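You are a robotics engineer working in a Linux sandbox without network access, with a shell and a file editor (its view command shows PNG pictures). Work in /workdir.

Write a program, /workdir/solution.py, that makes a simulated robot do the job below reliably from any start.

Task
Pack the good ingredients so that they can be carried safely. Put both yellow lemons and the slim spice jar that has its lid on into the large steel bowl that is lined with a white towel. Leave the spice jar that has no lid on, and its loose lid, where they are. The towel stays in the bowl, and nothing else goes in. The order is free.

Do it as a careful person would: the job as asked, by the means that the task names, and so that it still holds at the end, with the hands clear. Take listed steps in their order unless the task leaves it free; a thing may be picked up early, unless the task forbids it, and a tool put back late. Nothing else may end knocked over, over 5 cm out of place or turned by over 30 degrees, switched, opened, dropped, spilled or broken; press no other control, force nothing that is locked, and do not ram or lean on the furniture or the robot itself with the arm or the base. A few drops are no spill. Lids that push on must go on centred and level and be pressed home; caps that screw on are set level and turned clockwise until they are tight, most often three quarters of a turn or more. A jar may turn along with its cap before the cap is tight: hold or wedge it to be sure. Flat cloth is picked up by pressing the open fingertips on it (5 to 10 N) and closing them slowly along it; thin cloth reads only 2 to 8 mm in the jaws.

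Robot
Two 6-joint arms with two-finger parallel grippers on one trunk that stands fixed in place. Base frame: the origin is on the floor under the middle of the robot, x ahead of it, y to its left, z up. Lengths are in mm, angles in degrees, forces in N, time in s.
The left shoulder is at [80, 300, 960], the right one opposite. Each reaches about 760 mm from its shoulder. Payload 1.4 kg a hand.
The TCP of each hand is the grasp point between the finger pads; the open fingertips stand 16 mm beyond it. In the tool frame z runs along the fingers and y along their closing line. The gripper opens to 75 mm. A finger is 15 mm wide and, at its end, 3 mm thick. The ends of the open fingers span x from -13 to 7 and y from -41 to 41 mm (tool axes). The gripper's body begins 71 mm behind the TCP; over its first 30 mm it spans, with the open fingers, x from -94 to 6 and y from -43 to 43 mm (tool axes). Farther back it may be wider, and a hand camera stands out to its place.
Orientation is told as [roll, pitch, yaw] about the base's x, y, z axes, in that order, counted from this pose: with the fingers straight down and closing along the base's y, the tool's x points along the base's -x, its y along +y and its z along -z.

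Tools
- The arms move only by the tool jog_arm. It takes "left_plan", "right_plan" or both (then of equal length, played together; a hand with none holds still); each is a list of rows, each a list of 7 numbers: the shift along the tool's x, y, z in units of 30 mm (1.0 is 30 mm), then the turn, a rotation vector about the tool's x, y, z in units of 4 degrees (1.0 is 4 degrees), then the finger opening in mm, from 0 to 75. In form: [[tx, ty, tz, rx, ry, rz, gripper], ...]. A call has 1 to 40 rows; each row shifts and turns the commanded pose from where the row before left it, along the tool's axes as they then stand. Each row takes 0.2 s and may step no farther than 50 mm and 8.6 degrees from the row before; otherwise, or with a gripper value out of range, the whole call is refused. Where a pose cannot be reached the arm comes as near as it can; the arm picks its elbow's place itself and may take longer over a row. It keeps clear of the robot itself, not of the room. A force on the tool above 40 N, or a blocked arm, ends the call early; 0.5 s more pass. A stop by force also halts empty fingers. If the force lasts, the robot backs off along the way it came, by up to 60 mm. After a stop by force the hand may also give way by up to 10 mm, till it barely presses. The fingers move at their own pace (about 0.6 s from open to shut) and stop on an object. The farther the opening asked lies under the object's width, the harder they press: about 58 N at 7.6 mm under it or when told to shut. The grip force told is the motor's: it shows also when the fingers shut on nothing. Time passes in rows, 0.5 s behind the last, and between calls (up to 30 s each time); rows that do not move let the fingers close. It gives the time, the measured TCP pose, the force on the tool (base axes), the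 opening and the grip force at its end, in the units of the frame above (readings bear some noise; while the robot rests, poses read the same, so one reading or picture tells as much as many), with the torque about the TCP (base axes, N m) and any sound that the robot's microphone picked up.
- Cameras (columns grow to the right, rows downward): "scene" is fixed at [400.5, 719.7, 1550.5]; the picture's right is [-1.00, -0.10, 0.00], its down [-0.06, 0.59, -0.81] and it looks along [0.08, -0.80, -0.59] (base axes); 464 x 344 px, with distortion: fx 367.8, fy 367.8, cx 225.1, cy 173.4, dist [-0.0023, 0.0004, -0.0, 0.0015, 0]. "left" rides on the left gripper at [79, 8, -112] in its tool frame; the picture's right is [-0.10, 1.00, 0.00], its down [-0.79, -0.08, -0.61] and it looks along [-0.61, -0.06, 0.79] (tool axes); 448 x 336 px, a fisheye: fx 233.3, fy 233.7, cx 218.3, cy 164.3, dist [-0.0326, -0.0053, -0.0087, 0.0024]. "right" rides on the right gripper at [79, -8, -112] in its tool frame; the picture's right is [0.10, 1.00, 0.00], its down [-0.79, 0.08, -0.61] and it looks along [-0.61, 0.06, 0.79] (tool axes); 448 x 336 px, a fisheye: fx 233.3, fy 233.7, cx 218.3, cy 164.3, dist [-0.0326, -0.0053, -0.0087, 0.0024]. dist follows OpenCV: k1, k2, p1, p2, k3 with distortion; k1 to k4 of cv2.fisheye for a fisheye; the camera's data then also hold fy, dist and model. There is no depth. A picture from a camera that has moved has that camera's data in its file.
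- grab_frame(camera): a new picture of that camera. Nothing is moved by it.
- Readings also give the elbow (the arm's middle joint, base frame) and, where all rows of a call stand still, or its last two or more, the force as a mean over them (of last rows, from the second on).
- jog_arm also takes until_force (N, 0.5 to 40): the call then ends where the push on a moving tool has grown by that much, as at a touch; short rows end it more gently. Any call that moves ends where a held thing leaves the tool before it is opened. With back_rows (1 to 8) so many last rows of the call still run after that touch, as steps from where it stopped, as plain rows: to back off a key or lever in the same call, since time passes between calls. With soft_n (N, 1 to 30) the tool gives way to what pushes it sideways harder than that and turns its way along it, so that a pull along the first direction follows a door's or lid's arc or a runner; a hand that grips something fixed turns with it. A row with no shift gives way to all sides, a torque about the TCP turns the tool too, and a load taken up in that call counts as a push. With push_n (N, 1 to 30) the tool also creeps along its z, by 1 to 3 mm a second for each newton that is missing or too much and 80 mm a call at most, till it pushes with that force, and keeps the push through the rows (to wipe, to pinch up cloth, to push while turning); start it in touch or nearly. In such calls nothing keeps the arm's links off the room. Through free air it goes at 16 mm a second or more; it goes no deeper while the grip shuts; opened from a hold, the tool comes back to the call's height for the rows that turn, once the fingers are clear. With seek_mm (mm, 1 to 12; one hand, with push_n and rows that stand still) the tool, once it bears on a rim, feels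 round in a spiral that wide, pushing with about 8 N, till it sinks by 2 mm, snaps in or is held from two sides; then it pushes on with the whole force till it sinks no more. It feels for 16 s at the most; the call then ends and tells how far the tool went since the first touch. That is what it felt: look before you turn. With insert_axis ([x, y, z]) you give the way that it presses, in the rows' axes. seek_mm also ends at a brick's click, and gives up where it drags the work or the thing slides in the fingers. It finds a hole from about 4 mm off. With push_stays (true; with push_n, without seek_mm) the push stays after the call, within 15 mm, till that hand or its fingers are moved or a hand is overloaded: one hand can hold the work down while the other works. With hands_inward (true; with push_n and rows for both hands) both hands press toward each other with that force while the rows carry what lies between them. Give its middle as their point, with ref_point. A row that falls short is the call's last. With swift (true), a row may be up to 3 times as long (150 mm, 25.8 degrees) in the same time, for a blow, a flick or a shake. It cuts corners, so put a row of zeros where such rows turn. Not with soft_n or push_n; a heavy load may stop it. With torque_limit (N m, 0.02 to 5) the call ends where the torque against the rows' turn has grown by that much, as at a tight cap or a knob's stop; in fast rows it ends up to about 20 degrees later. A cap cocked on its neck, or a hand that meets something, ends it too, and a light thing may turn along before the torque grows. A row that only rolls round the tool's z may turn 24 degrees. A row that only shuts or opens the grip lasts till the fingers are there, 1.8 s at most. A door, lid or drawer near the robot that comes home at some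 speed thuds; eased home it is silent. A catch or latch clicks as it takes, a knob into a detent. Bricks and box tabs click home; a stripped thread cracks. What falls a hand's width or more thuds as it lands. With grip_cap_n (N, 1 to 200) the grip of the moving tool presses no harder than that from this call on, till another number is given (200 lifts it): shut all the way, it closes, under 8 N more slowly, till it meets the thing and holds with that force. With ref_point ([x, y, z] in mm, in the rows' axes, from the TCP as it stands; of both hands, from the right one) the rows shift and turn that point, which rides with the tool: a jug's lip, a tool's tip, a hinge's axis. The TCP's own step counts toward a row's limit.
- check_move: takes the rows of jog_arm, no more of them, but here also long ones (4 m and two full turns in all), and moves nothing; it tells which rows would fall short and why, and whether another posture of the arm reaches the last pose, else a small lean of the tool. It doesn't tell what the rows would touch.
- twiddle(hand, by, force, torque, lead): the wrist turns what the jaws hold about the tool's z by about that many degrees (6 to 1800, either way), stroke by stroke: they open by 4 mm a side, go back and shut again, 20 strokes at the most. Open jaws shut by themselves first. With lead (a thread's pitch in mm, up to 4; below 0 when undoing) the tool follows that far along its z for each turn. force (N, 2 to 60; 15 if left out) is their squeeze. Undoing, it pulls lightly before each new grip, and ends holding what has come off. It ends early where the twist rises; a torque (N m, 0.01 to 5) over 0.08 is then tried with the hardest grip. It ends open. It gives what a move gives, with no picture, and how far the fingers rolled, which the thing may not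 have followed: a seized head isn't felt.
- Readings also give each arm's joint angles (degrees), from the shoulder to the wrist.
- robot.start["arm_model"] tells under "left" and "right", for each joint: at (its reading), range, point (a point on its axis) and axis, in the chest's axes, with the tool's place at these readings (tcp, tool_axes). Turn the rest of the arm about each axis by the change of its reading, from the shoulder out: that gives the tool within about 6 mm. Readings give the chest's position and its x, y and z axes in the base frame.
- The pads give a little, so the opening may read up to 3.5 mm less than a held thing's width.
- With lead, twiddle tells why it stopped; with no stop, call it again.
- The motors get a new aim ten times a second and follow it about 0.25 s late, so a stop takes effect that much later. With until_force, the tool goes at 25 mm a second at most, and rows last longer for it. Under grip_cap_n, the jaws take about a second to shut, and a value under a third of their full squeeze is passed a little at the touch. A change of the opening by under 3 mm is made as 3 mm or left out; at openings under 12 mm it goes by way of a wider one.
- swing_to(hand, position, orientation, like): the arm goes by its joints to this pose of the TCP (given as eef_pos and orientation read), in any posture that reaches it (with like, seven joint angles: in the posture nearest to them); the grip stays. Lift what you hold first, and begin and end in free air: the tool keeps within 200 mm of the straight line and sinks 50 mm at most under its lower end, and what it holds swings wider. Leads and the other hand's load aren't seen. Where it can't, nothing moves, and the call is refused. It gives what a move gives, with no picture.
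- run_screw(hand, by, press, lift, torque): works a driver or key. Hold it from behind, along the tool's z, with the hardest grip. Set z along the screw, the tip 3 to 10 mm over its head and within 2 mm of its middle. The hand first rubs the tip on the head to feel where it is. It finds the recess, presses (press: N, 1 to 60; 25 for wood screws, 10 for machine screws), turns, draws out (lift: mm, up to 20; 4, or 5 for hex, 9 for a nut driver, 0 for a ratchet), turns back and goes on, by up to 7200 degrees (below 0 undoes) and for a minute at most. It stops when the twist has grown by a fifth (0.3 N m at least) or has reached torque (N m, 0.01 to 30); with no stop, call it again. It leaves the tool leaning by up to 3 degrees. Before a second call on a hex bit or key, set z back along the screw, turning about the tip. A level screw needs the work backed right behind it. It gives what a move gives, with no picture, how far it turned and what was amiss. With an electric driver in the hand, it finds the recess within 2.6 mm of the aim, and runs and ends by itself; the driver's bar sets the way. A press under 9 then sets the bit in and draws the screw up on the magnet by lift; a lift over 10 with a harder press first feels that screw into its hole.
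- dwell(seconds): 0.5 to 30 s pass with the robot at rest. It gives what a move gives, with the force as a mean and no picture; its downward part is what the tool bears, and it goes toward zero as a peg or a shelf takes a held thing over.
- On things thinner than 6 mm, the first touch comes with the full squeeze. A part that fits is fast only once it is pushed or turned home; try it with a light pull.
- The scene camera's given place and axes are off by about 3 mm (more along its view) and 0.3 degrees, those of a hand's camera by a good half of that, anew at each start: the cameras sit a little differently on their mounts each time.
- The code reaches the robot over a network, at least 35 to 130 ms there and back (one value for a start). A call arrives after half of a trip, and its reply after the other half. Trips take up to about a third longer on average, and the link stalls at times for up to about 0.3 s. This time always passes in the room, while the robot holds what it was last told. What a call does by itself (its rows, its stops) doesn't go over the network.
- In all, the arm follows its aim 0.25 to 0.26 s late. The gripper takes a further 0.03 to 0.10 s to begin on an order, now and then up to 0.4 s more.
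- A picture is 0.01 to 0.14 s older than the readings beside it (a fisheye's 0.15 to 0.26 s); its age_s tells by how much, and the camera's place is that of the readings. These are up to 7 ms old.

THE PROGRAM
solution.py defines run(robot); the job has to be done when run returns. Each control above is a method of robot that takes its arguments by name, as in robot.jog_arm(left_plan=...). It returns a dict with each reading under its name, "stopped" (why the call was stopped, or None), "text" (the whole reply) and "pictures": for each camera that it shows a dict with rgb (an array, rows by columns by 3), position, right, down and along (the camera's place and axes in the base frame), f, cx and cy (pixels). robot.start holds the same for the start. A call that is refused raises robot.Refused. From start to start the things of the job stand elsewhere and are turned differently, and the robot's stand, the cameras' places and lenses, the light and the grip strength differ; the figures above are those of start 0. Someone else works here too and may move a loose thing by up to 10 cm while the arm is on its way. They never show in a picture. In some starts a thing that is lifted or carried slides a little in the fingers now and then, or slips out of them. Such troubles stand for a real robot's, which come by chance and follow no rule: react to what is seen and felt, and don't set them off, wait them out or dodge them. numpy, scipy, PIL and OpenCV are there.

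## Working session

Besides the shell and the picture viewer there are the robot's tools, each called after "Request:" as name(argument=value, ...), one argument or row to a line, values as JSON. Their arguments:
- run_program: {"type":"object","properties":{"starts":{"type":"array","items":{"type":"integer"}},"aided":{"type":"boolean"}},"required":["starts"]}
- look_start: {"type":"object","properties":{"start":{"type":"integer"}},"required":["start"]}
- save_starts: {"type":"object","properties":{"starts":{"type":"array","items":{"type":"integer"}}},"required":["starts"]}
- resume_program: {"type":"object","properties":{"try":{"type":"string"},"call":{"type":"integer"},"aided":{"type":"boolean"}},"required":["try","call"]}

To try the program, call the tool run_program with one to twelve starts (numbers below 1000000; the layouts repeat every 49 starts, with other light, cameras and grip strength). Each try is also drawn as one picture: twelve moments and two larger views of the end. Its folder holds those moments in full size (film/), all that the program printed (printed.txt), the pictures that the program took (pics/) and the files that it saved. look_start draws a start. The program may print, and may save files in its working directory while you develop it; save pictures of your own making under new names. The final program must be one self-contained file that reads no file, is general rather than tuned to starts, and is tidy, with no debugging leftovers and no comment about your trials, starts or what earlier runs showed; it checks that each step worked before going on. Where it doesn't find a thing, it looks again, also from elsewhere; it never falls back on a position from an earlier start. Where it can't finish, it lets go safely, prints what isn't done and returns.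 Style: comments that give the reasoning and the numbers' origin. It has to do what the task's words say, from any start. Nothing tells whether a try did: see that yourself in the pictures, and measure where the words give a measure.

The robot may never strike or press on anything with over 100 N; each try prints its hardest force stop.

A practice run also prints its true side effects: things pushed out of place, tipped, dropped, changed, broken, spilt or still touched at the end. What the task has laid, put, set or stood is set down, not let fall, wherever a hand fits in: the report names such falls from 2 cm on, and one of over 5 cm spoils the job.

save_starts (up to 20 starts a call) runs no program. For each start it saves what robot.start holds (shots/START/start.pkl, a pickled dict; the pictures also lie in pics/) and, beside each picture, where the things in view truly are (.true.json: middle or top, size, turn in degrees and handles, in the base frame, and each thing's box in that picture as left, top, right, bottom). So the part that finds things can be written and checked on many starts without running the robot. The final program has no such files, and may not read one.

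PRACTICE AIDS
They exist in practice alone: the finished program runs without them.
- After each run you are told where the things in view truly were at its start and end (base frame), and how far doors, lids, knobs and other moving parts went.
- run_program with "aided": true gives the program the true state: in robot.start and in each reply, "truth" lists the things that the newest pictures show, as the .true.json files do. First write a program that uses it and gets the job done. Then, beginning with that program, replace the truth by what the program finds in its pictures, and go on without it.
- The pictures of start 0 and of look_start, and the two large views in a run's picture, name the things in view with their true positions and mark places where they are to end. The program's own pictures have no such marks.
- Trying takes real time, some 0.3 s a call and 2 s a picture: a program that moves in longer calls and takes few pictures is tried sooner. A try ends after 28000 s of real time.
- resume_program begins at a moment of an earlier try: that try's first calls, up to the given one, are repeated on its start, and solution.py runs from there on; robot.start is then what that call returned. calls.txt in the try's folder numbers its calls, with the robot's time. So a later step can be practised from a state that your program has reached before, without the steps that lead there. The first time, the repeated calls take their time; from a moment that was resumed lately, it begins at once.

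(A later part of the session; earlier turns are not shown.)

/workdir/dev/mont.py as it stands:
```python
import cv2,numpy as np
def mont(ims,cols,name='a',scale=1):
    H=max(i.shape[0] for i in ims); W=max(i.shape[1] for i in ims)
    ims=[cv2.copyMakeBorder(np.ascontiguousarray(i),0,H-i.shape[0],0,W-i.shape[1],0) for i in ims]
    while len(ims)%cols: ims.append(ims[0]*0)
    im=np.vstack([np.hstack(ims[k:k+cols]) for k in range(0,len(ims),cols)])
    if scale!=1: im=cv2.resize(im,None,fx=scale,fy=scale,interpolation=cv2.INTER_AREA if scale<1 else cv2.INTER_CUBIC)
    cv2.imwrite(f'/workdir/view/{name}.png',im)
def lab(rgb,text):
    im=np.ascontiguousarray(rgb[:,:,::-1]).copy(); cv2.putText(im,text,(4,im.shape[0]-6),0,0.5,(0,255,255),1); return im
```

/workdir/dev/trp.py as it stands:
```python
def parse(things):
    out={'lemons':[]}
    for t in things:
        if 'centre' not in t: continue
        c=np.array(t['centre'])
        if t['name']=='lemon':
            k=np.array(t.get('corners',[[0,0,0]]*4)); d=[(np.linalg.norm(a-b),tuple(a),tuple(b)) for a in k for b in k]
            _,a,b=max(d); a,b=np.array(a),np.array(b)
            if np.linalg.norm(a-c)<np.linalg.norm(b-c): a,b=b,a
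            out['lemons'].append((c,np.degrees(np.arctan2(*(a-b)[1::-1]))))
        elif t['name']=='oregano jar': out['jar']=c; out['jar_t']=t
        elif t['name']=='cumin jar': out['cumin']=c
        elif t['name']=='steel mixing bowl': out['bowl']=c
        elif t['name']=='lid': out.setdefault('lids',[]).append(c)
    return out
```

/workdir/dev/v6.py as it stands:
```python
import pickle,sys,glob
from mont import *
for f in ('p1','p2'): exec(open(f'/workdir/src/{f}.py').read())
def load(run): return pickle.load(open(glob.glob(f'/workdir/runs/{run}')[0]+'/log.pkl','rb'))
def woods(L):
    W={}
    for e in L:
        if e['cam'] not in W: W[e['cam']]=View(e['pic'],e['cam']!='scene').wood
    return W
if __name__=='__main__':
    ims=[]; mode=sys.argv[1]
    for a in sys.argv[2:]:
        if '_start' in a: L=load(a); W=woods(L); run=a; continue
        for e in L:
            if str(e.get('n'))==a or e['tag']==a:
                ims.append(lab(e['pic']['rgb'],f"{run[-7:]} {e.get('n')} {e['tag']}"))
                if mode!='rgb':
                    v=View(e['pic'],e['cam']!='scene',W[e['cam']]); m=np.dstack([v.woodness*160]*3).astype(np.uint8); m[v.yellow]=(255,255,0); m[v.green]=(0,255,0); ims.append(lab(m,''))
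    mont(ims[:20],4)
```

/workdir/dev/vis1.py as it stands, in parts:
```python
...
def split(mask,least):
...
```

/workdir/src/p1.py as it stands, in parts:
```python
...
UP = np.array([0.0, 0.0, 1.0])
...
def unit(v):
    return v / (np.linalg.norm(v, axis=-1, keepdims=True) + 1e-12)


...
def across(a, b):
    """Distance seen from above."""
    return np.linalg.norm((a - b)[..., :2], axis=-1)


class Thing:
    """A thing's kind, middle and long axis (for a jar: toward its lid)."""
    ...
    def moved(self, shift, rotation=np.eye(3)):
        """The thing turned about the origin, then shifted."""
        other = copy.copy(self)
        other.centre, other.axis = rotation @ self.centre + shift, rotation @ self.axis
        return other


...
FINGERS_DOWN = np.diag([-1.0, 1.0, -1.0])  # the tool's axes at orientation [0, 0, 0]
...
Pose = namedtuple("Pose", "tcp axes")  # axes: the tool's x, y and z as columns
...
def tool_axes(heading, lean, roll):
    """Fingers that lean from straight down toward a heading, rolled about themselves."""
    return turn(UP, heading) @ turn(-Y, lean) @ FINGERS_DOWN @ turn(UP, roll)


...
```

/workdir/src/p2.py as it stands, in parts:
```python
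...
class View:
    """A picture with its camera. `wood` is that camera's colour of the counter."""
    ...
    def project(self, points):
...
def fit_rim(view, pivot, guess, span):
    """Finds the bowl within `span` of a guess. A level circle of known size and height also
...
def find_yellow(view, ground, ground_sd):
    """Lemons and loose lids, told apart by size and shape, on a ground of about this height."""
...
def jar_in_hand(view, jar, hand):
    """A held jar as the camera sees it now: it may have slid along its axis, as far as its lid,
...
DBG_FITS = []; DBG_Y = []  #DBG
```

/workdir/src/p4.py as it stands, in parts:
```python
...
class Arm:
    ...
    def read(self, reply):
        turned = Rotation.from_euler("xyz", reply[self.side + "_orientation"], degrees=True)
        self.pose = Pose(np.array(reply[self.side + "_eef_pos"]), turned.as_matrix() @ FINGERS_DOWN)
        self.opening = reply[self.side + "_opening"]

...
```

```bash
cd /workdir/dev; cat > b5.py <<'E'
exec(open('v6.py').read().split("if __name__")[0]); exec(open('trp.py').read())
np.set_printoptions(precision=1,suppress=True,linewidth=170)
def pose(e):
    if 'p' in e: return Pose(e['p'],e['R'])
    r=e['read']; return Pose(np.array(r[e['cam']+'_eef_pos']),Rotation.from_euler('xyz',r[e['cam']+'_orientation'],degrees=True).as_matrix()@FINGERS_DOWN)
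ims=[]
ax=tool_axes(0,55,0).T@UP; load=Thing('jar',np.array([-5,0,-2.])-5*ax,ax)
for run in sys.argv[1:]:
    L=load_(run) if 0 else pickle.load(open(f'../runs/{run}/log.pkl','rb')); W=woods(L)
    for e in L:
        if e['cam']=='scene': continue
        T=parse(e['truth']); P=pose(e); v=View(e['pic'],True,W[e['cam']])
        if e['tag'] in('aim','inspect') or e['tag'].startswith('over'):
            if 'bowl' in T:
                g=np.r_[T['bowl'][:2],1000]; f=fit_rim(v,P.tcp,g,130)
                print(run,e.get('n'),e['tag'],f and (str((f.bowl-g)[:2]),str(Rotation.from_matrix(f.tilt).as_rotvec(degrees=True)[:2]),round(f.rise),round(float(f.support),2)),end='')
                if f:
                    Y=[t.centre-f.bowl+g for t in find_yellow(f.view,907,18 if e['tag']=='inspect' else 1000) if t.kind=='lemon']
                    print('  lem',[str(min((y-l[0] for y in Y),key=np.linalg.norm)) for l in T['lemons'] if Y and across(l[0],g)<110 and (l[0][2]>1000)==(e['tag']!='inspect')],end='')
                print()
        if 'jar' in T and T['jar'][2]>1000 and e['cam']=='left' or e['tag']=='held_jar':
            j=jar_in_hand(v,load.moved(P.tcp,P.axes),P); im=lab(e['pic']['rgb'],str(np.array(DBG_FITS[0])))
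            side=unit(np.cross(j.axis,j.centre-v.position))
            for t in (-50,18,35,53):
                a,b=v.project(j.centre+t*j.axis+np.outer([-21.5,21.5],side)).round().astype(int).tolist(); cv2.line(im,a,b,(0,0,255),1)
            ims.append(im)
mont(ims[:16],4,scale=.75)
E
python3 b5.py 007_start0 007_start8 006_start0 006_start14 006_start22 006_start18
```

```text
007_start0 21 aim None
007_start0 23 aim ('[-1.6 -7.8]', '[-0.2  1.6]', -18, 0.4)  lem []
007_start0 25 aim ('[-2.2 -8.1]', '[-0.   1.8]', -19, 0.43)  lem []
007_start0 49 inspect ('[ -6.1 -17. ]', '[-0.4  4.3]', -14, 0.53)  lem []
007_start0 67 aim ('[-7.5  4.7]', '[-1.   1.4]', -8, 0.5)  lem ['[ 9.1  2.7 -2.3]']
007_start0 71 aim ('[-6.2  2.3]', '[-1.   1.1]', -9, 0.57)  lem ['[ 9.1  3.6 -1.8]']
007_start0 100 inspect ('[-0.5 -5.9]', '[-1.2  2.9]', -5, 0.61)  lem ['[  9.    4.9 -15.6]']
007_start0 126 aim ('[-6.4 -7.7]', '[1.6 2.5]', -20, 0.54)  lem ['[ 4.3 -4.3 -2. ]']
007_start0 129 aim ('[-2.8 -4. ]', '[1.2 3. ]', -16, 0.46)  lem ['[ 2.3 -5.7 -2.5]']
007_start0 133 aim ('[-4.9 -6.8]', '[1.4 3. ]', -18, 0.47)  lem ['[ 2.  -5.7 -2.5]']
007_start0 157 inspect ('[-4.1 -4.3]', '[-0.1  4.9]', -8, 0.59)  lem ['[  6.5  -6.7 -13.1]', '[  6.8  -1.2 -17.7]']
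007_start8 21 aim ('[-1.  -3.4]', '[0.7 0.8]', -8, 0.49)  lem []
007_start8 24 aim ('[-1.5 -4.3]', '[0.4 0.6]', -9, 0.49)  lem []
007_start8 44 aim ('[-5.7 -0. ]', '[2.  1.4]', -8, 0.6)  lem []
007_start8 46 aim ('[-5.2 -0.1]', '[2.1 1.1]', -9, 0.54)  lem []
007_start8 57 aim ('[-5.7 -2.8]', '[1.8 1. ]', -6, 0.64)  lem []
007_start8 59 aim ('[-5.1 -3. ]', '[1.7 0.6]', -7, 0.6)  lem []
007_start8 82 inspect ('[-3.3 -3.1]', '[0.7 1.1]', -5, 0.59)  lem []
007_start8 110 aim ('[-0.5  3. ]', '[-2.2 -0.3]', -7, 0.3)  lem ['[ 1.4 -2.  -3.3]']
007_start8 112 aim ('[-0.1  2.1]', '[-2.5 -0.4]', -6, 0.26)  lem ['[-0.7 -1.6 -1.3]']
007_start8 115 aim ('[-0.2 -1.5]', '[-1.7  0.6]', -6, 0.61)  lem ['[ 472.   568.4 -160.8]']
007_start8 118 aim ('[ 8.3 -2.2]', '[-0.  -1.8]', 2, 0.37)  lem ['[ 1.  -0.1  2.7]']
007_start8 124 aim ('[ 5.6 -7.3]', '[-1.6 -0.7]', -1, 0.34)  lem ['[ 3.6  3.3 -0.2]']
007_start8 152 inspect ('[-1.3 -7.5]', '[-2.6  1.2]', 0, 0.62)  lem ['[0.2 2.7 0.9]']
007_start8 175 aim ('[ 0.7 -3.4]', '[1.3 0.3]', -7, 0.39)  lem ['[ 9.   3.5 -4.8]']
007_start8 179 aim ('[ 0.9 -4.8]', '[1.4 0. ]', -6, 0.39)  lem ['[ 8.1  2.3 -4.6]']
007_start8 206 inspect ('[-0.1 -5.1]', '[0.  0.1]', -7, 0.44)  lem ['[  3.6  -5.3 -11.7]', '[  1.8  -2.6 -17.6]']
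006_start0 None over_jar ('[ -0.7 -14.4]', '[-4.5 -4.3]', 6, 0.28)  lem []
006_start0 None over_lemon ('[ 1.1 -2.7]', '[-0.6  1.4]', -7, 0.33)  lem ['[-0.2  6.6 -6.7]']
006_start0 None over_lemon ('[-3.1 -6.5]', '[1.9 2.4]', -13, 0.41)  lem ['[ 0.4 -2.5 -1.5]']
006_start14 None over_jar ('[-1.3  0.7]', '[ 2.9 -1. ]', -3, 0.57)  lem []
006_start14 None over_lemon ('[-6.6 -0.1]', '[2.4 3.1]', 0, 0.33)  lem ['[14.3  2.5  3.8]']
006_start14 None over_lemon ('[-1.6 -4.8]', '[ 3.2 -0.8]', 0, 0.41)  lem ['[ 9.3 -5.1  1.6]']
006_start22 None over_jar ('[ 1.  -5.7]', '[1.4 1.1]', -17, 0.39)  lem []
006_start22 None over_lemon None
006_start22 None over_lemon ('[-12.7  15.2]', '[-1.2  0.5]', -23, 0.36)  lem ['[ 18.4 -28.5 -14. ]']
006_start18 None over_jar ('[2.2 3.2]', '[-0.4  0. ]', -1, 0.47)  lem []
006_start18 None over_lemon ('[0.9 8.6]', '[-0.3  6. ]', -10, 0.29)  lem ['[ 0.6 -4.1  0.1]']
006_start18 None over_lemon ('[1.5 4.2]', '[ 1.2 -0.5]', 2, 0.48)  lem ['[  2.2 -17.9  -9.1]']
```

View /workdir/view/a.png

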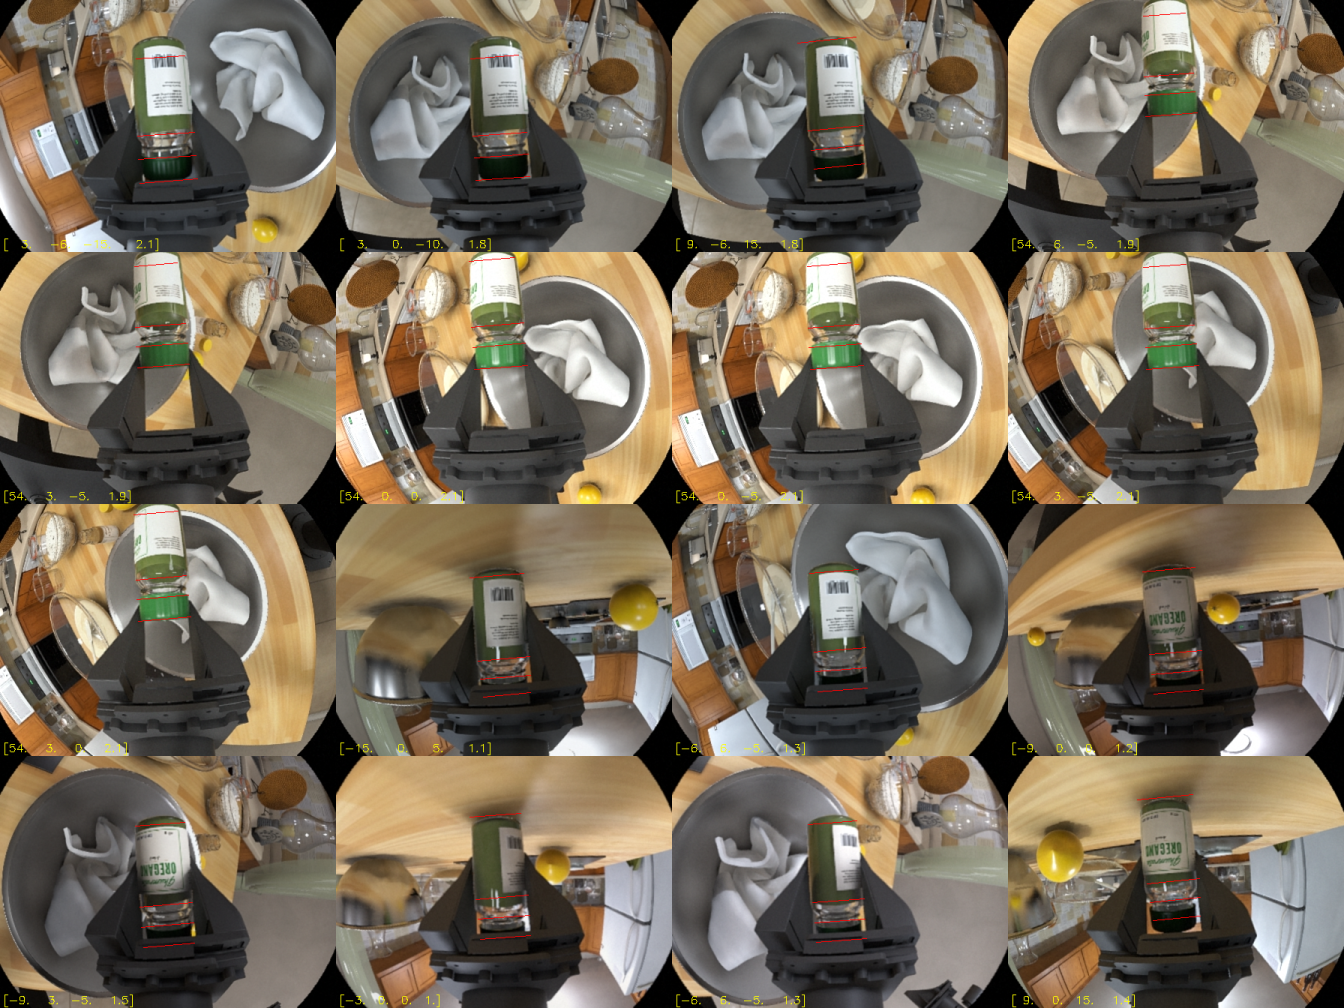

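```bash
cd /workdir; ls; ls src dev runs; cat src/build.sh; wc -l src/*.py; cat src/p1.py
```

```text
__pycache__
dev
pics
runs
shots
solution.py
src
start0
view
dev:
a1.py
a2.py
a3.py
a4.py
a5.py
a6.py
a7.py
b1.py
b2.py
b3.py
b4.py
b5.py
base.py
e1.py
e2.py
geo.py
kin.py
mont.py
plan.py
tr.py
trp.py
v1.py
v2.py
v3.py
v4.py
v5.py
v6.py
vis0.py
vis1.py

runs:
002_start1
004_start0
005_start1
006_start0
006_start14
006_start18
006_start22
006_start8
006_start9
007_start0
007_start8

src:
build.sh
dbg.py
p1.py
p2.py
p3.py
p4.py
#!/bin/bash
cd /workdir/src
if [ "$1" = final ]; then cat p1.py p2.py p3.py p4.py | grep -v '#DBG' > ../solution.py; else cat p1.py p2.py p3.py p4.py dbg.py > ../solution.py; fi
python3 -m py_compile ../solution.py && wc -l ../solution.py
   41 src/dbg.py
  199 src/p1.py
  411 src/p2.py
  170 src/p3.py
  396 src/p4.py
 1217 total
"""Pack both lemons and the closed spice jar into the towel-lined steel bowl.

Each round looks over the counter, takes one thing under the eye of the hand's camera,
lowers it into the bowl until it touches, lets go and looks into the bowl.

The arms are soft, and a hand truly lies some degrees and millimetres off its reading.
So every move is measured from where the hand has got to, and the last stretch to a
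thing or into the bowl is aimed with that hand's own camera, which shares the error.

Lengths are in mm, angles in degrees, places in the base frame unless said otherwise.
"""
import copy
import time
from collections import Counter, namedtuple

import cv2
import numpy as np
from scipy import ndimage
from scipy.optimize import least_squares
from scipy.spatial.transform import Rotation

# ---------------------------------------------------------------- things and their sizes

WANTED = Counter(lemon=2, jar=1)
UP = np.array([0.0, 0.0, 1.0])
COUNTER_Z = 875.0
WORK_AREA = np.array([[280.0, -650.0], [900.0, 650.0]])  # the counter, as far as arms reach

# The bowl is 125 high and 256 across; inside it is half an ellipsoid with a flat floor.
# Its place is always given by the middle of its rim.
BOWL_HEIGHT, RIM_RADIUS, BOWL_FLOOR = 125.0, 128.0, 4.0
WALL_RADIUS, WALL_DEPTH = 123.0, 135.0
RIM_Z = COUNTER_Z + BOWL_HEIGHT
TOWEL = 12.0  # what the crumpled towel keeps of its thickness under a load

# A lemon is 85 x 57, a jar 100 x 43, a lid 18 x 39. For clearances each is a row of balls:
# (place along its axis, radius).
LEMON_RADIUS, LEMON_HALF, JAR_RADIUS, JAR_HALF = 28.7, 38.0, 21.5, 50.0
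LID_RADIUS, LID_HALF, LID_PLACE = 19.5, 9.0, 44.0
JAR_BALLS = [(t, 23.5) for t in (-32, -16, 0, 18, 35)]
BALLS = {"lemon": [(-24, 19), (-11, 27), (0, 29), (11, 27), (24, 19)], "jar": JAR_BALLS,
         "open jar": JAR_BALLS, "loose lid": [(0, 20)]}
HEADINGS = np.arange(0.0, 180.0, 6.0)  # the ways a lemon is tried lying


def unit(v):
    return v / (np.linalg.norm(v, axis=-1, keepdims=True) + 1e-12)


def turn(axis, degrees):
    """Rotation matrices about one axis, for one angle or an array of them."""
    return Rotation.from_rotvec(np.multiply.outer(degrees, axis), degrees=True).as_matrix()


def level(degrees):
    """Level unit vectors with these headings."""
    a = np.radians(degrees)
    return np.stack([np.cos(a), np.sin(a), 0 * a], -1)


def grid(*values):
    return np.stack(np.meshgrid(*values, indexing="ij"), -1).reshape(-1, len(values))


def across(a, b):
    """Distance seen from above."""
    return np.linalg.norm((a - b)[..., :2], axis=-1)


class Thing:
    """A thing's kind, middle and long axis (for a jar: toward its lid)."""

    def __init__(self, kind, centre, axis, doubt=0.0, heading_misfit=None):
        self.kind, self.centre, self.axis = kind, centre, axis
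        self.doubt = doubt  # likely error of the place: the surest sighting counts
        self.heading_misfit = heading_misfit  # a lemon's misfit for each of HEADINGS

    def balls(self):
        return np.array([[*(self.centre + t * self.axis), r] for t, r in BALLS[self.kind]])

    def add_heading(self, misfit):
        """A lemon seen end-on looks round; each further view narrows its heading down."""
        self.heading_misfit = self.heading_misfit + misfit
        self.axis = level(HEADINGS[self.heading_misfit.argmin()])

    def moved(self, shift, rotation=np.eye(3)):
        """The thing turned about the origin, then shifted."""
        other = copy.copy(self)
        other.centre, other.axis = rotation @ self.centre + shift, rotation @ self.axis
        return other


# ---------------------------------------------------------------- the arm and the hand

SIGN = {"left": 1, "right": -1}
X, Y = np.eye(3)[:2]
FINGERS_DOWN = np.diag([-1.0, 1.0, -1.0])  # the tool's axes at orientation [0, 0, 0]
OPEN = 75.0

# Link lengths and joint ranges as robot.start["arm_model"] gives them. The third of the
# seven joint readings is always zero and is left out.
SHOULDER, SHOULDER_OUT = np.array([60.0, 300.0, 960.0]), 20.0
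UPPER_ARM, FOREARM, FOREARM_BEND, WRIST, HAND, HAND_ASIDE = 264.0, 252.2, 13.8, 74.0, 166.3, 44.0
JOINT_RANGE = np.array([[-148, 173], [-88, 118], [2, 175], [-88, 88], [2, 178], [-118, 118]])
JOINT_SPARE = 4.0  # soft joints need some travel beyond the pose that they are to hold
STRETCH = UPPER_ARM + FOREARM - 6  # shoulder to wrist; a straight elbow can't be steered

Pose = namedtuple("Pose", "tcp axes")  # axes: the tool's x, y and z as columns


def shoulder(side):
    return SHOULDER * [1, SIGN[side], 1]


def bearing(side, point):
    """Heading from the shoulder to a point."""
    x, y, _ = point - shoulder(side)
    return np.degrees(np.arctan2(y, x))


def tool_axes(heading, lean, roll):
    """Fingers that lean from straight down toward a heading, rolled about themselves."""
    return turn(UP, heading) @ turn(-Y, lean) @ FINGERS_DOWN @ turn(UP, roll)


def joints_for(side, tcp, axes):
    """Joint angles (elbow up) and shoulder-to-wrist distance, for one pose or many."""
    sign, x, y, z = SIGN[side], axes[..., 0], axes[..., 1], axes[..., 2]
    wrist = tcp - HAND * z - HAND_ASIDE * x - shoulder(side)
    heading = np.arctan2(wrist[..., 1], wrist[..., 0])
    c, s = np.cos(heading), np.sin(heading)
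    sideways = np.arcsin(np.clip(z[..., 1] * c - z[..., 0] * s, -1, 1))
    pitch = np.arctan2(z[..., 0] * c + z[..., 1] * s, z[..., 2]) % (2 * np.pi)
    out = np.hypot(wrist[..., 0], wrist[..., 1]) - SHOULDER_OUT - WRIST * np.sin(pitch)
    rise = wrist[..., 2] - WRIST * np.cos(pitch)
    stretch = np.hypot(out, rise)
    elbow = np.arccos(np.clip(
        (stretch**2 - UPPER_ARM**2 - FOREARM**2) / (2 * UPPER_ARM * FOREARM), -1, 1))
    lift = np.arctan2(out, rise) - np.arctan2(FOREARM * np.sin(elbow),
                                              UPPER_ARM + FOREARM * np.cos(elbow))
    normal = np.stack([-np.cos(pitch) * c, -np.cos(pitch) * s, np.sin(pitch)], -1)
    roll = np.arctan2((y * normal).sum(-1), -(x * normal).sum(-1))
    angles = np.stack([-sign * heading, lift, elbow, pitch - lift - elbow,
                       sign * sideways, -sign * roll], -1)
    return np.degrees(angles) + [0, 0, FOREARM_BEND, -FOREARM_BEND, 90, 0], stretch


def chain(side, joints):
    """The tool's pose at these joint angles."""
    sign = SIGN[side]
    axes = turn(UP, -sign * joints[0])
    upper = axes @ turn(Y, joints[1])
    fore = upper @ turn(Y, joints[2] - FOREARM_BEND)
    link = fore @ turn(Y, joints[3] + FOREARM_BEND)
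    tool = link @ turn(X, -sign * (joints[4] - 90)) @ turn(UP, -sign * joints[5])
    elbow = shoulder(side) + SHOULDER_OUT * axes[:, 0] + UPPER_ARM * upper[:, 2]
    wrist = elbow + FOREARM * fore[:, 2]
    return Pose(wrist + WRIST * link[:, 2] + tool @ [HAND_ASIDE, 0, HAND], tool)


def reachable(side, tcp, axes, spare=0.0):
    joints, stretch = joints_for(side, tcp, axes)
    inside = (joints > JOINT_RANGE[:, 0] + JOINT_SPARE) & (joints < JOINT_RANGE[:, 1] - JOINT_SPARE)
    return inside.all(-1) & (stretch < STRETCH - spare)


def pitch_axis(side, pose):
    """The shoulder's level axis; a positive turn about it raises the hand."""
    return level(-SIGN[side] * joints_for(side, *pose)[0][0] - 90)


def hand_balls(opening):
    """The hand as balls (x, y, z, radius) in the tool frame, after the gripper's stated
    extents and its look: wedge-shaped fingers, a plate, the motor, the camera's stalk."""
    finger = [(3, 1.5, 14, 2), (-8, 1.5, 14, 2), (1, 2, 0, 4), (-18, 2, 0, 4), (0, 7, -20, 6),
              (-36, 5, -20, 6), (0, 13, -38, 6), (-30, 12, -38, 6), (-60, 6, -38, 6),
              (0, 19, -54, 6), (-30, 18, -54, 6), (-58, 14, -54, 6), (-82, 6, -52, 6)]
    balls = [(x, s * (opening / 2 + y), z, r) for s in (-1, 1) for x, y, z, r in finger]
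    balls += [(x, y, -70, 10) for x in (-84, -57, -31, -4) for y in (-33, 0, 33)]
    balls += [(-82, y, -90, 12) for y in (-12, 12)]
    balls += [(-44, 0, z, 30) for z in (-100, -125, -150, -175, -205, -240)]
    balls += [(x, 0, -117, 7) for x in (0, 20, 40, 60)] + [(84, 0, -119, 21)]
    return np.array(balls, float)


def carried(balls, tcp, axes):
    """Middles of tool-frame balls in the base frame, for one pose or many."""
    return np.einsum("...ij,mj->...mi", axes, balls[:, :3]) + tcp[..., None, :]


def lowest(balls, tcp, axes):
    return (carried(balls, tcp, axes)[..., 2] - balls[:, 3]).min(-1)


def angle_between(axes, other):
    trace = np.einsum("...ij,...ij->...", axes, other)
    return np.degrees(np.arccos(np.clip((trace - 1) / 2, -1, 1)))
```

```bash
cd /workdir; cat src/p2.py
```

```text
# ---------------------------------------------------------------- seeing

# Colours are log ratios, taken against the counter's wood in the same camera. That cancels
# the light and the camera's cast. Steel, towel and label all come out at GREY.
GREY = np.array([-0.19, -0.37])  # (red / green, green / blue)
RING = level(np.arange(0.0, 360.0, 4.0))
SPOKES = level(np.arange(0.0, 360.0, 7.5))[:, :2]
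SPOKE_WEIGHT = 0.2  # neighbouring spokes share their errors, so five count as one


def at_pixels(image, pixels):
    """The image's values at these (column, row) places; NaN outside the picture."""
    return ndimage.map_coordinates(image, [pixels[..., 1], pixels[..., 0]], order=1, cval=np.nan)


class View:
    """A picture with its camera. `wood` is that camera's colour of the counter."""

    def __init__(self, picture, on_hand, wood=None):
        self.lens = picture
        self.position = np.array(picture["position"], float)
        self.axes = np.array([picture["right"], picture["down"], picture["along"]], float)
        # The stated errors of a camera's place, and what they do to a height seen with it.
        self.angle_sd, self.place_sd, self.height_sd = (3.5, 10, 18) if on_hand else (0.3, 2, 4)
        # The blur and the 12 grey levels keep the grain of dark parts out of the ratios.
        self.log = np.log(cv2.GaussianBlur(picture["rgb"].astype(np.float32), (0, 0), 0.7) + 12)
        colour = np.dstack([self.log[..., :2] - self.log[..., 1:], self.log[..., 1]])
        self.wood = self.counter_colour(colour) if wood is None else wood
        red, warm, bright = np.moveaxis(colour - self.wood, -1, 0)
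        # Each limit lies between the wood's grain and the thing's colour in shadow.
        self.yellow = (warm > 0.3) & (red > -0.25) & (red < 0.1 + 0.08 * warm)
        self.green = (red < -0.48) & (warm > -0.3)
        woodness = np.clip(1 - (red * GREY[0] + warm * GREY[1]) / (GREY @ GREY), 0, 1)
        self.white = (woodness < 0.45) & (bright > -0.7)
        self.woodness = np.where(ndimage.binary_dilation(self.yellow, iterations=2), 0, woodness)
        # Label and herbs are some 0.22 less red than the wood, the jar's lid 0.65 and more.
        self.body_green, self.lid_green = np.clip(-red / 0.22, 0, 1), np.clip(-2 * red - 0.3, 0, 1)

    def counter_colour(self, colour):
        """Wood is the warm majority of what lies where the counter is."""
        points = grid(np.arange(450.0, 760, 10), np.arange(-450.0, 451, 10), [COUNTER_Z])
        seen = np.stack([self.sample(colour[..., k], points) for k in range(3)], -1)
        seen = seen[np.isfinite(seen).all(1)]
        warmth = seen[:, 0] + seen[:, 1]
        return np.median(seen[warmth > np.percentile(warmth, 80) - 0.25], 0)

    def project(self, points):
        c, k = self.lens, self.lens["dist"]
        x, y, z = np.moveaxis((points - self.position) @ self.axes.T, -1, 0)
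        if c["model"] == "fisheye":
            r = np.hypot(x, y) + 1e-9
            t = np.minimum(np.arctan2(r, z), 1.45)  # beyond the picture the series turns back
            t2 = t * t
            scale = t * (1 + t2 * (k[0] + t2 * (k[1] + t2 * (k[2] + t2 * k[3])))) / r
            a, b = x * scale, y * scale
        else:
            x, y = x / np.maximum(z, 1), y / np.maximum(z, 1)
            r2 = np.minimum(x * x + y * y, 3.0)
            scale = 1 + r2 * (k[0] + r2 * (k[1] + r2 * k[4]))
            a = x * scale + 2 * k[2] * x * y + k[3] * (r2 + 2 * x * x)
            b = y * scale + 2 * k[3] * x * y + k[2] * (r2 + 2 * y * y)
        return np.stack([c["f"] * a + c["cx"], c["fy"] * b + c["cy"]], -1)

    def rays(self, pixels):
        c = self.lens
        matrix = np.array([[c["f"], 0, c["cx"]], [0, c["fy"], c["cy"]], [0, 0, 1]])
        undistort = cv2.fisheye.undistortPoints if c["model"] == "fisheye" else cv2.undistortPoints
        flat = undistort(np.array(pixels, float).reshape(-1, 1, 2), matrix, np.array(c["dist"], float))
        return unit(np.insert(flat[:, 0], 2, 1, axis=1)) @ self.axes

    def sample(self, image, points):
        return at_pixels(image, self.project(points))

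    def pixel_size(self, points):
        return np.linalg.norm(points - self.position, axis=-1) / self.lens["f"]

    def corrected(self, tilt, rise, pivot):
        """The same picture from a camera tilted about the pivot and raised."""
        other = copy.copy(self)
        other.axes = self.axes @ tilt.T
        other.position = pivot + tilt @ (self.position - pivot) + rise * UP
        return other

    def doubt(self, centre):
        distance = np.linalg.norm(centre - self.position)
        return self.place_sd + distance * np.radians(self.angle_sd) + 2 * distance / self.lens["f"]


# The bowl. Its outside mirrors the wood and its inside is grey, so the rim is a step
# from grey to wood all round.

RimFit = namedtuple("RimFit", "bowl tilt rise view support")


def rim_edges(view, bowl, span):
    """Pixels of the strongest grey-to-wood step within `span` mm of each bit of the rim."""
    points = bowl + RIM_RADIUS * RING
    rim = view.project(points)
    normal = unit(np.roll(rim, -1, 0) - np.roll(rim, 1, 0))[:, ::-1] * [1, -1]
    normal *= np.sign((normal * (view.project(points + RING) - rim)).sum(1))[:, None]
    reach = span / view.pixel_size(points) + 1
    offsets = np.arange(-reach.max() - 4, reach.max() + 4, 0.5)
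    pixels = rim[:, None] + offsets[:, None] * normal[:, None]
    step = ndimage.correlate1d(at_pixels(view.woodness, pixels),
                               np.r_[-np.ones(7), 0, np.ones(7)] / 7, axis=1, mode="nearest")
    step = np.nan_to_num(step) * (np.abs(offsets) < reach[:, None])
    best = np.arange(len(RING)), step.argmax(1)
    return pixels[best][step[best] > 0.35]


def rim_misses(view, sights, bowl):
    """How far sight lines (in the camera's axes) pass from the rim."""
    rays = sights @ view.axes
    way = (bowl[2] - view.position[2]) / np.minimum(rays[:, 2], -0.05)
    outward = view.position + way[:, None] * rays - bowl
    normal = unit(np.cross(np.cross(UP, outward), rays))
    return (np.linalg.norm(outward, axis=1) - RIM_RADIUS) * np.abs((normal * unit(outward)).sum(1))


def fit_rim(view, pivot, guess, span):
    """Finds the bowl within `span` of a guess. A level circle of known size and height also
    tells how the camera is tilted about the pivot and how much higher it is than read."""
    offsets = np.arange(-span, span + 1.0, 8)
    heights = np.array([-2, -1, 0, 1, 2]) * view.place_sd if view.place_sd > 5 else [0]
    places = guess + grid(offsets, offsets, heights)

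    def ring(radius):
        return view.sample(view.woodness, places[:, None] + radius * RING[::3])

    score = np.nan_to_num(np.maximum(ring(RIM_RADIUS + 10) - ring(RIM_RADIUS - 10), 0)
                          - 0.3 * ring(70)).mean(1)
    found = places[score.argmax()]

    def state(x):
        tilt = Rotation.from_rotvec([x[2], x[3], 0], degrees=True).as_matrix()
        return np.array([x[0], x[1], RIM_Z]), tilt, x[4], view.corrected(tilt, x[4], pivot)

    def residuals(x, sights, scale):
        bowl, _, _, seen_from = state(x)
        miss = (rim_misses(seen_from, sights, bowl) - x[5]) / scale  # blur shifts all edges by x[5]
        stray = np.r_[miss, (x[:2] - guess[:2]) / 12]  # the bowl mostly is where it was
        return np.r_[np.r_[np.full(len(miss), 0.5), 1, 1] * np.sign(stray) * np.sqrt(np.log1p(stray**2)),
                     x[2:4] / view.angle_sd, x[4] / view.place_sd, x[5] / view.pixel_size(found)]

    x = np.array([found[0], found[1], 0, 0, RIM_Z - found[2], 0])
    for span, scale in ((22, 5.0), (14, 2.5), (10, 1.5)):
        bowl, _, _, seen_from = state(x)
        edges = rim_edges(seen_from, bowl, span)
        if len(edges) < 15:
            return None
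        sights = view.rays(edges) @ view.axes.T
        x = least_squares(residuals, x, args=(sights, scale)).x
    bowl, tilt, rise, seen_from = state(x)
    near = 1.5 + 0.6 * view.pixel_size(bowl)
    support = (np.abs(rim_misses(seen_from, sights, bowl) - x[5]) < near).sum() / len(RING)
    return RimFit(bowl, tilt, rise, seen_from, support) if support > 0.22 else None


def meets_bowl(view, point, bowl):
    """Whether the bowl lies on the sight line to a point, which is then in it or mirrored."""
    line = view.position + np.linspace(0, 1, 80)[:, None] * (point - view.position) - bowl
    inside = np.linalg.norm(line / [WALL_RADIUS, WALL_RADIUS, WALL_DEPTH], axis=1) < 0.9
    return bool((inside & (line[:, 2] < 0)).any())


# Lemons, the loose lid and labels are fitted as ellipsoids of known size. Their outline may
# be cut by a finger or run into another patch of their colour, so strays count little.

Patch = namedtuple("Patch", "sight half_angle outline")


def patches(view, mask, least):
    """The round parts of a mask, each around the largest disc that fits into it. The outline
    is a sight line for each of SPOKES, NaN where that finds no edge."""
    mask = ndimage.binary_fill_holes(ndimage.binary_closing(mask, iterations=2))
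    depth = ndimage.distance_transform_edt(mask)
    peaks = np.argwhere((depth == ndimage.maximum_filter(depth, 5)) & (depth >= least))
    taken = []
    for row, column in sorted(peaks, key=lambda peak: -depth[tuple(peak)]):
        radius = depth[row, column]
        if any(np.hypot(row - r, column - c) < 1.2 * size for r, c, size in taken):
            continue
        taken.append((row, column, radius))
        pixels = [column, row] + np.arange(radius - 1.5, 2 * radius + 2, 0.25)[:, None] * SPOKES[:, None]
        inside = at_pixels(mask.astype(float), pixels)
        edge = np.arange(len(SPOKES)), (~(inside > 0.75)).argmax(1)
        outline = view.rays(pixels[edge])
        outline[~(inside[edge] <= 0.75)] = np.nan
        yield Patch(view.rays([column, row])[0], radius / view.lens["f"], outline)


def fit_ellipsoid(view, patch, axes, half_length, radius, z, z_sd):
    """Middle and misfit, for each of these axes, of an ellipsoid at a height near z that has
    the patch's outline. The misfit is about 5 for a clean outline, and 1 more for each 4 %
    of it that is astray."""
    seen = np.isfinite(patch.outline[:, 0])
    squeeze = np.eye(3) + (radius / half_length - 1) * axes[:, :, None] * axes[:, None]  # to a ball
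    rays = unit(patch.outline[seen] @ squeeze)
    way = np.tile(patch.sight * min(radius, 1.3 * half_length) / patch.half_angle, (len(axes), 1))
    for leniency in np.r_[4, 4, 2, 2, np.ones(6)]:
        middle = way[:, None] @ squeeze
        aside = middle - (rays * middle).sum(2, keepdims=True) * rays
        sd = leniency * np.minimum(0.5 + 0.6 * view.pixel_size(view.position + way), 2.5)[:, None]
        miss = (np.linalg.norm(aside, axis=2) - radius) / sd
        off_height = (view.position[2] + way[:, 2] - z) / z_sd
        slope = unit(aside) @ squeeze / sd[..., None]
        weighted = slope * (SPOKE_WEIGHT / (1 + miss**2))[..., None]
        normal = weighted.transpose(0, 2, 1) @ slope + np.diag([1e-6, 1e-6, 1 / z_sd**2])
        pull = (weighted * miss[..., None]).sum(1) + off_height[:, None] * UP / z_sd
        way = way - np.linalg.solve(normal, pull[..., None])[..., 0]
    misfit = np.minimum(np.log1p(miss**2), 2.8).sum(1) + 2.8 * (~seen).sum()
    filled = patch.half_angle * np.linalg.norm(way, axis=1) / min(radius, half_length)
    too_small = np.maximum(0.85 - filled, 0) / 0.07  # a speck has a clean outline too
    return view.position + way, SPOKE_WEIGHT * misfit + off_height**2 + too_small**2


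def find_yellow(view, ground, ground_sd):
    """Lemons and loose lids, told apart by size and shape, on a ground of about this height."""
    found = []
    for patch in patches(view, view.yellow, 2):
        centres, misfit = fit_ellipsoid(view, patch, level(HEADINGS), LEMON_HALF, LEMON_RADIUS,
                                        ground + LEMON_RADIUS, ground_sd)
        (lid,), (lid_misfit,) = fit_ellipsoid(view, patch, UP[None], LID_HALF + 3, LID_RADIUS + 1,
                                              ground + LID_HALF, ground_sd)
        k = misfit.argmin()
        DBG_Y.append((centres[k], HEADINGS[k], misfit[k], lid, lid_misfit))  #DBG
        if misfit[k] < min(lid_misfit, 17):
            found.append(Thing("lemon", centres[k], level(HEADINGS[k]),
                               view.doubt(centres[k]) + 2 * misfit[k], misfit))
        elif lid_misfit < 12:
            found.append(Thing("loose lid", lid, UP, view.doubt(lid) + 2 * lid_misfit))
    return found


def find_labelled_jars(view):
    """Standing jars, by their white label: about as high as wide, its middle 35 up."""
    found = []
    for patch in patches(view, view.white, 4):
        (label,), (misfit,) = fit_ellipsoid(view, patch, UP[None], JAR_RADIUS, JAR_RADIUS,
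                                            COUNTER_Z + 35, view.height_sd)
        if misfit < 9:
            found.append(Thing("open jar", label + (JAR_HALF - 35) * UP, UP, view.doubt(label)))
    return found


def lemon_in_hand(view, lemon):
    """A held lemon as the camera sees it now; it may have slid."""
    for patch in patches(view, view.yellow, 25):
        (centre,), (misfit,) = fit_ellipsoid(view, patch, lemon.axis[None], LEMON_HALF, LEMON_RADIUS,
                                             lemon.centre[2], 30)
        if misfit < 17 and np.linalg.norm(centre - lemon.centre) < 30:
            return Thing("lemon", centre, lemon.axis)
    return lemon


# The closed jar is known by its green lid. Glare and shadow eat into that lid, so its
# place comes from the outline of the whole jar against the wood.

def green_blobs(view, least):
    """Sight line and solid angle of each green blob of so many pixels, the largest first."""
    labels, count = ndimage.label(view.green)
    blobs = [np.argwhere(labels == label)[:, ::-1] for label in range(1, count + 1)]
    return [(view.rays(pixels.mean(0))[0], len(pixels) / view.lens["f"]**2)
            for pixels in sorted(blobs, key=len, reverse=True)[:6] if len(pixels) >= least]


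def outline_table(start, end, radius, free_end):
    """Points on a cylinder's outline: along the axis, sideways, bulge of the free end, bulge
    toward the camera; then the outward normal: sideways, along the axis."""
    arc = level(np.arange(-48.0, 49, 16))[:, :2]
    sides = [(t, s * radius, 0, 0, s, 0) for t in np.arange(start + 4, end, 7.0) for s in (-1, 1)]
    if free_end < 0:
        return np.array(sides + [(start, radius * s, -radius * c, 0, 0.4 * s, -1) for c, s in arc])
    return np.array(sides + [(end, radius * s, radius * c, 0, 0.4 * s, 1) for c, s in arc]
                    + [(start, radius * s, 0, radius * c, 0, -1) for c, s in arc])


BODY_OUTLINE = outline_table(-JAR_HALF + 1, 18, JAR_RADIUS, -1)
LID_OUTLINE = outline_table(LID_PLACE - LID_HALF, LID_PLACE + LID_HALF, LID_RADIUS, 1)


def outline_step(view, image, table, centres, axes, band):
    """By how much the image is higher just inside each outline point than just outside."""
    sight = unit(centres - view.position)
    side = unit(np.cross(axes, sight))
    upward, near = np.cross(sight, side), np.cross(axes, side)
    bulge = near * np.sign((near * upward).sum(1, keepdims=True))
    points = centres[:, None] + table[:, :4] @ np.stack([axes, side, bulge, near], 1)
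    normals = table[:, 4:] @ np.stack([side, upward], 1)
    normals *= np.maximum(band, 1.6 * view.pixel_size(centres))[:, None, None]
    steps = [view.sample(image, points - k * normals) - view.sample(image, points + k * normals)
             for k in (0.5, 1.6)]
    return np.nan_to_num(np.mean(steps, 0))


def fit_jar(view, sight, size, upright):
    """The standing or lying jar that best explains a green blob, and its score (0 to 1)."""
    height = COUNTER_Z + (JAR_HALF if upright else JAR_RADIUS)

    def score(lids, axes, band):
        centres = lids - LID_PLACE * axes
        slant = np.linalg.norm(axes[:, :2], axis=1) if upright else axes[:, 2]
        return (0.5 * outline_step(view, view.body_green, BODY_OUTLINE, centres, axes, band).mean(1)
                + 0.5 * outline_step(view, view.lid_green, LID_OUTLINE, centres, axes, band).mean(1)
                - 0.02 * ((centres[:, 2] - height) / view.height_sd)**2
                - 0.01 * (np.degrees(slant) / (view.angle_sd + 0.5))**2)

    # The lid lies on the blob's sight line, at a fitting height and at most as large as seen.
    way = 70 * 1.01 ** np.arange(330)
    lids, area = view.position + way[:, None] * sight, size * way**2
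    lids = lids[(np.abs(lids[:, 2] - height - upright * LID_PLACE) < 2.5 * view.height_sd)
                & (area > 150) & (area < 2600)]
    if not len(lids):
        return None, 0.0
    lids = lids[::1 + len(lids) // 25]
    axes = UP[None] if upright else level(np.arange(0.0, 360, 12))
    lids, axes = np.repeat(lids, len(axes), 0), np.tile(axes, (len(lids), 1))
    # Refine: scatter round the best few, ever closer, and judge by an ever narrower band.
    noise = np.random.default_rng(0).normal
    scores = score(lids, axes, 8.0)
    for spread in (6.0, 4.5, 3.0, 2.0, 1.4, 1.0):
        parents = np.resize(np.argsort(-scores)[:8], 240)
        lids, axes = lids[parents], axes[parents]
        lids = lids + spread * (noise(size=(240, 3))
                                + 2 * noise(size=(240, 1)) * unit(lids - view.position))
        wobble = np.radians(0.6 * spread) * noise(size=(240, 3))
        axes = unit(axes + wobble * (1 if upright else [2, 2, 1]))
        scores = score(lids, axes, 1.5 + spread)
    k = scores.argmax()
    centre = lids[k] - LID_PLACE * axes[k]
    axis = UP if upright else unit(axes[k] * [1, 1, 0])
    return Thing("jar", centre, axis, view.doubt(centre) + 60 * (1 - scores[k])), scores[k]


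def find_closed_jar(views, bowl):
    """In one picture a standing jar looks much like one that lies pointing away. Only the
    true pose comes out alike from several sides, so the views vote; standing wins a tie."""
    fits = [[fit_jar(view, *blob, upright) for blob in green_blobs(view, 10)
             for upright in (True, False)] for view in views]
    DBG_FITS[:] = sum(fits, [])  #DBG
    fits = [[(jar, score + 0.05 * jar.axis[2]) for jar, score in own
             if score > 0.24 and on_counter(view, jar, bowl)] for view, own in zip(views, fits)]

    def alike(a, b):
        return across(a.centre, b.centre) < a.doubt + b.doubt and a.axis @ b.axis > 0.85

    def votes(jar):
        return sum(max([score for other, score in own if alike(jar, other)], default=0) for own in fits)

    jars = [jar for own in fits for jar, _ in own]
    if not jars:
        return []
    winner = max(jars, key=votes)
    return [min((jar for jar in jars if alike(jar, winner)), key=lambda jar: jar.doubt)]


def jar_in_hand(view, jar, hand):
    """A held jar as the camera sees it now: it may have slid along its axis, as far as its lid,
    or swung about the pads. Anything can be behind it, so any edge along its body counts."""
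    slide, deeper, swing = grid(np.arange(-21.0, 61, 3), [-6, -3, 0, 3, 6], np.arange(-35, 36, 5)).T
    turns = turn(hand.axes[:, 1], swing)
    centres = (jar.centre - hand.tcp - slide[:, None] * jar.axis
               + deeper[:, None] * np.cross(hand.axes[:, 1], jar.axis))
    centres, axes = hand.tcp + (turns @ centres[..., None])[..., 0], turns @ jar.axis
    steps = [outline_step(view, view.log[..., k], BODY_OUTLINE, centres, axes, 1.5) for k in range(3)]
    edges = np.minimum(np.linalg.norm(steps, axis=0) / 0.6, 1)
    foot = BODY_OUTLINE[:, 5] != 0
    score = (edges[:, ~foot].mean(1) + 0.4 * edges[:, foot].mean(1)
             + 1.5 * outline_step(view, view.lid_green, LID_OUTLINE, centres, axes, 3).mean(1)
             - 0.002 * np.abs(slide) - 0.005 * np.abs(swing) - 0.01 * np.abs(deeper))
    k = score.argmax()
    DBG_FITS[:] = [(slide[k], deeper[k], swing[k], score[k])]  #DBG
    return Thing("jar", centres[k], axes[k])


def on_counter(view, thing, bowl):
    """Whether a sighting is of something on the counter: not in the bowl, not mirrored in it."""
    telling = thing.centre + (thing.kind == "jar") * LID_PLACE * thing.axis
    return ((thing.centre[:2] > WORK_AREA[0]).all() and (thing.centre[:2] < WORK_AREA[1]).all()
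            and across(telling, bowl) > 95 and not meets_bowl(view, telling, bowl))


def find_on_counter(views, bowl):
    """All things on the counter, each by its surest sighting."""
    things = find_closed_jar(views, bowl)
    sightings = [thing for view in views
                 for thing in find_yellow(view, COUNTER_Z, view.height_sd) + find_labelled_jars(view)
                 if on_counter(view, thing, bowl)]
    for new in sorted(sightings, key=lambda thing: thing.doubt):
        same = [old for old in things if BALLS[old.kind] is BALLS[new.kind]
                and across(old.centre, new.centre) < max(45, old.doubt + new.doubt)]
        if not same:
            things.append(new)
        elif new.kind == "lemon":
            same[0].add_heading(new.heading_misfit)
    return things


def find_in_bowl(view, bowl):
    """Lemons in the bowl and places of a green lid there, both taken from the rim's middle."""
    lemons = [thing.moved(-bowl) for thing in find_yellow(view, COUNTER_Z + 32, 18)
              if thing.kind == "lemon" and across(thing.centre, bowl) < 105]
    lids = []
    for ray, _ in green_blobs(view, 20):
        lid = view.position + ray * (COUNTER_Z + 52 - view.position[2]) / min(ray[2], -0.05)
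        if across(lid, bowl) < 115:
            lids.append(lid - bowl)
    return lemons, lids


DBG_FITS = []; DBG_Y = []  #DBG
```

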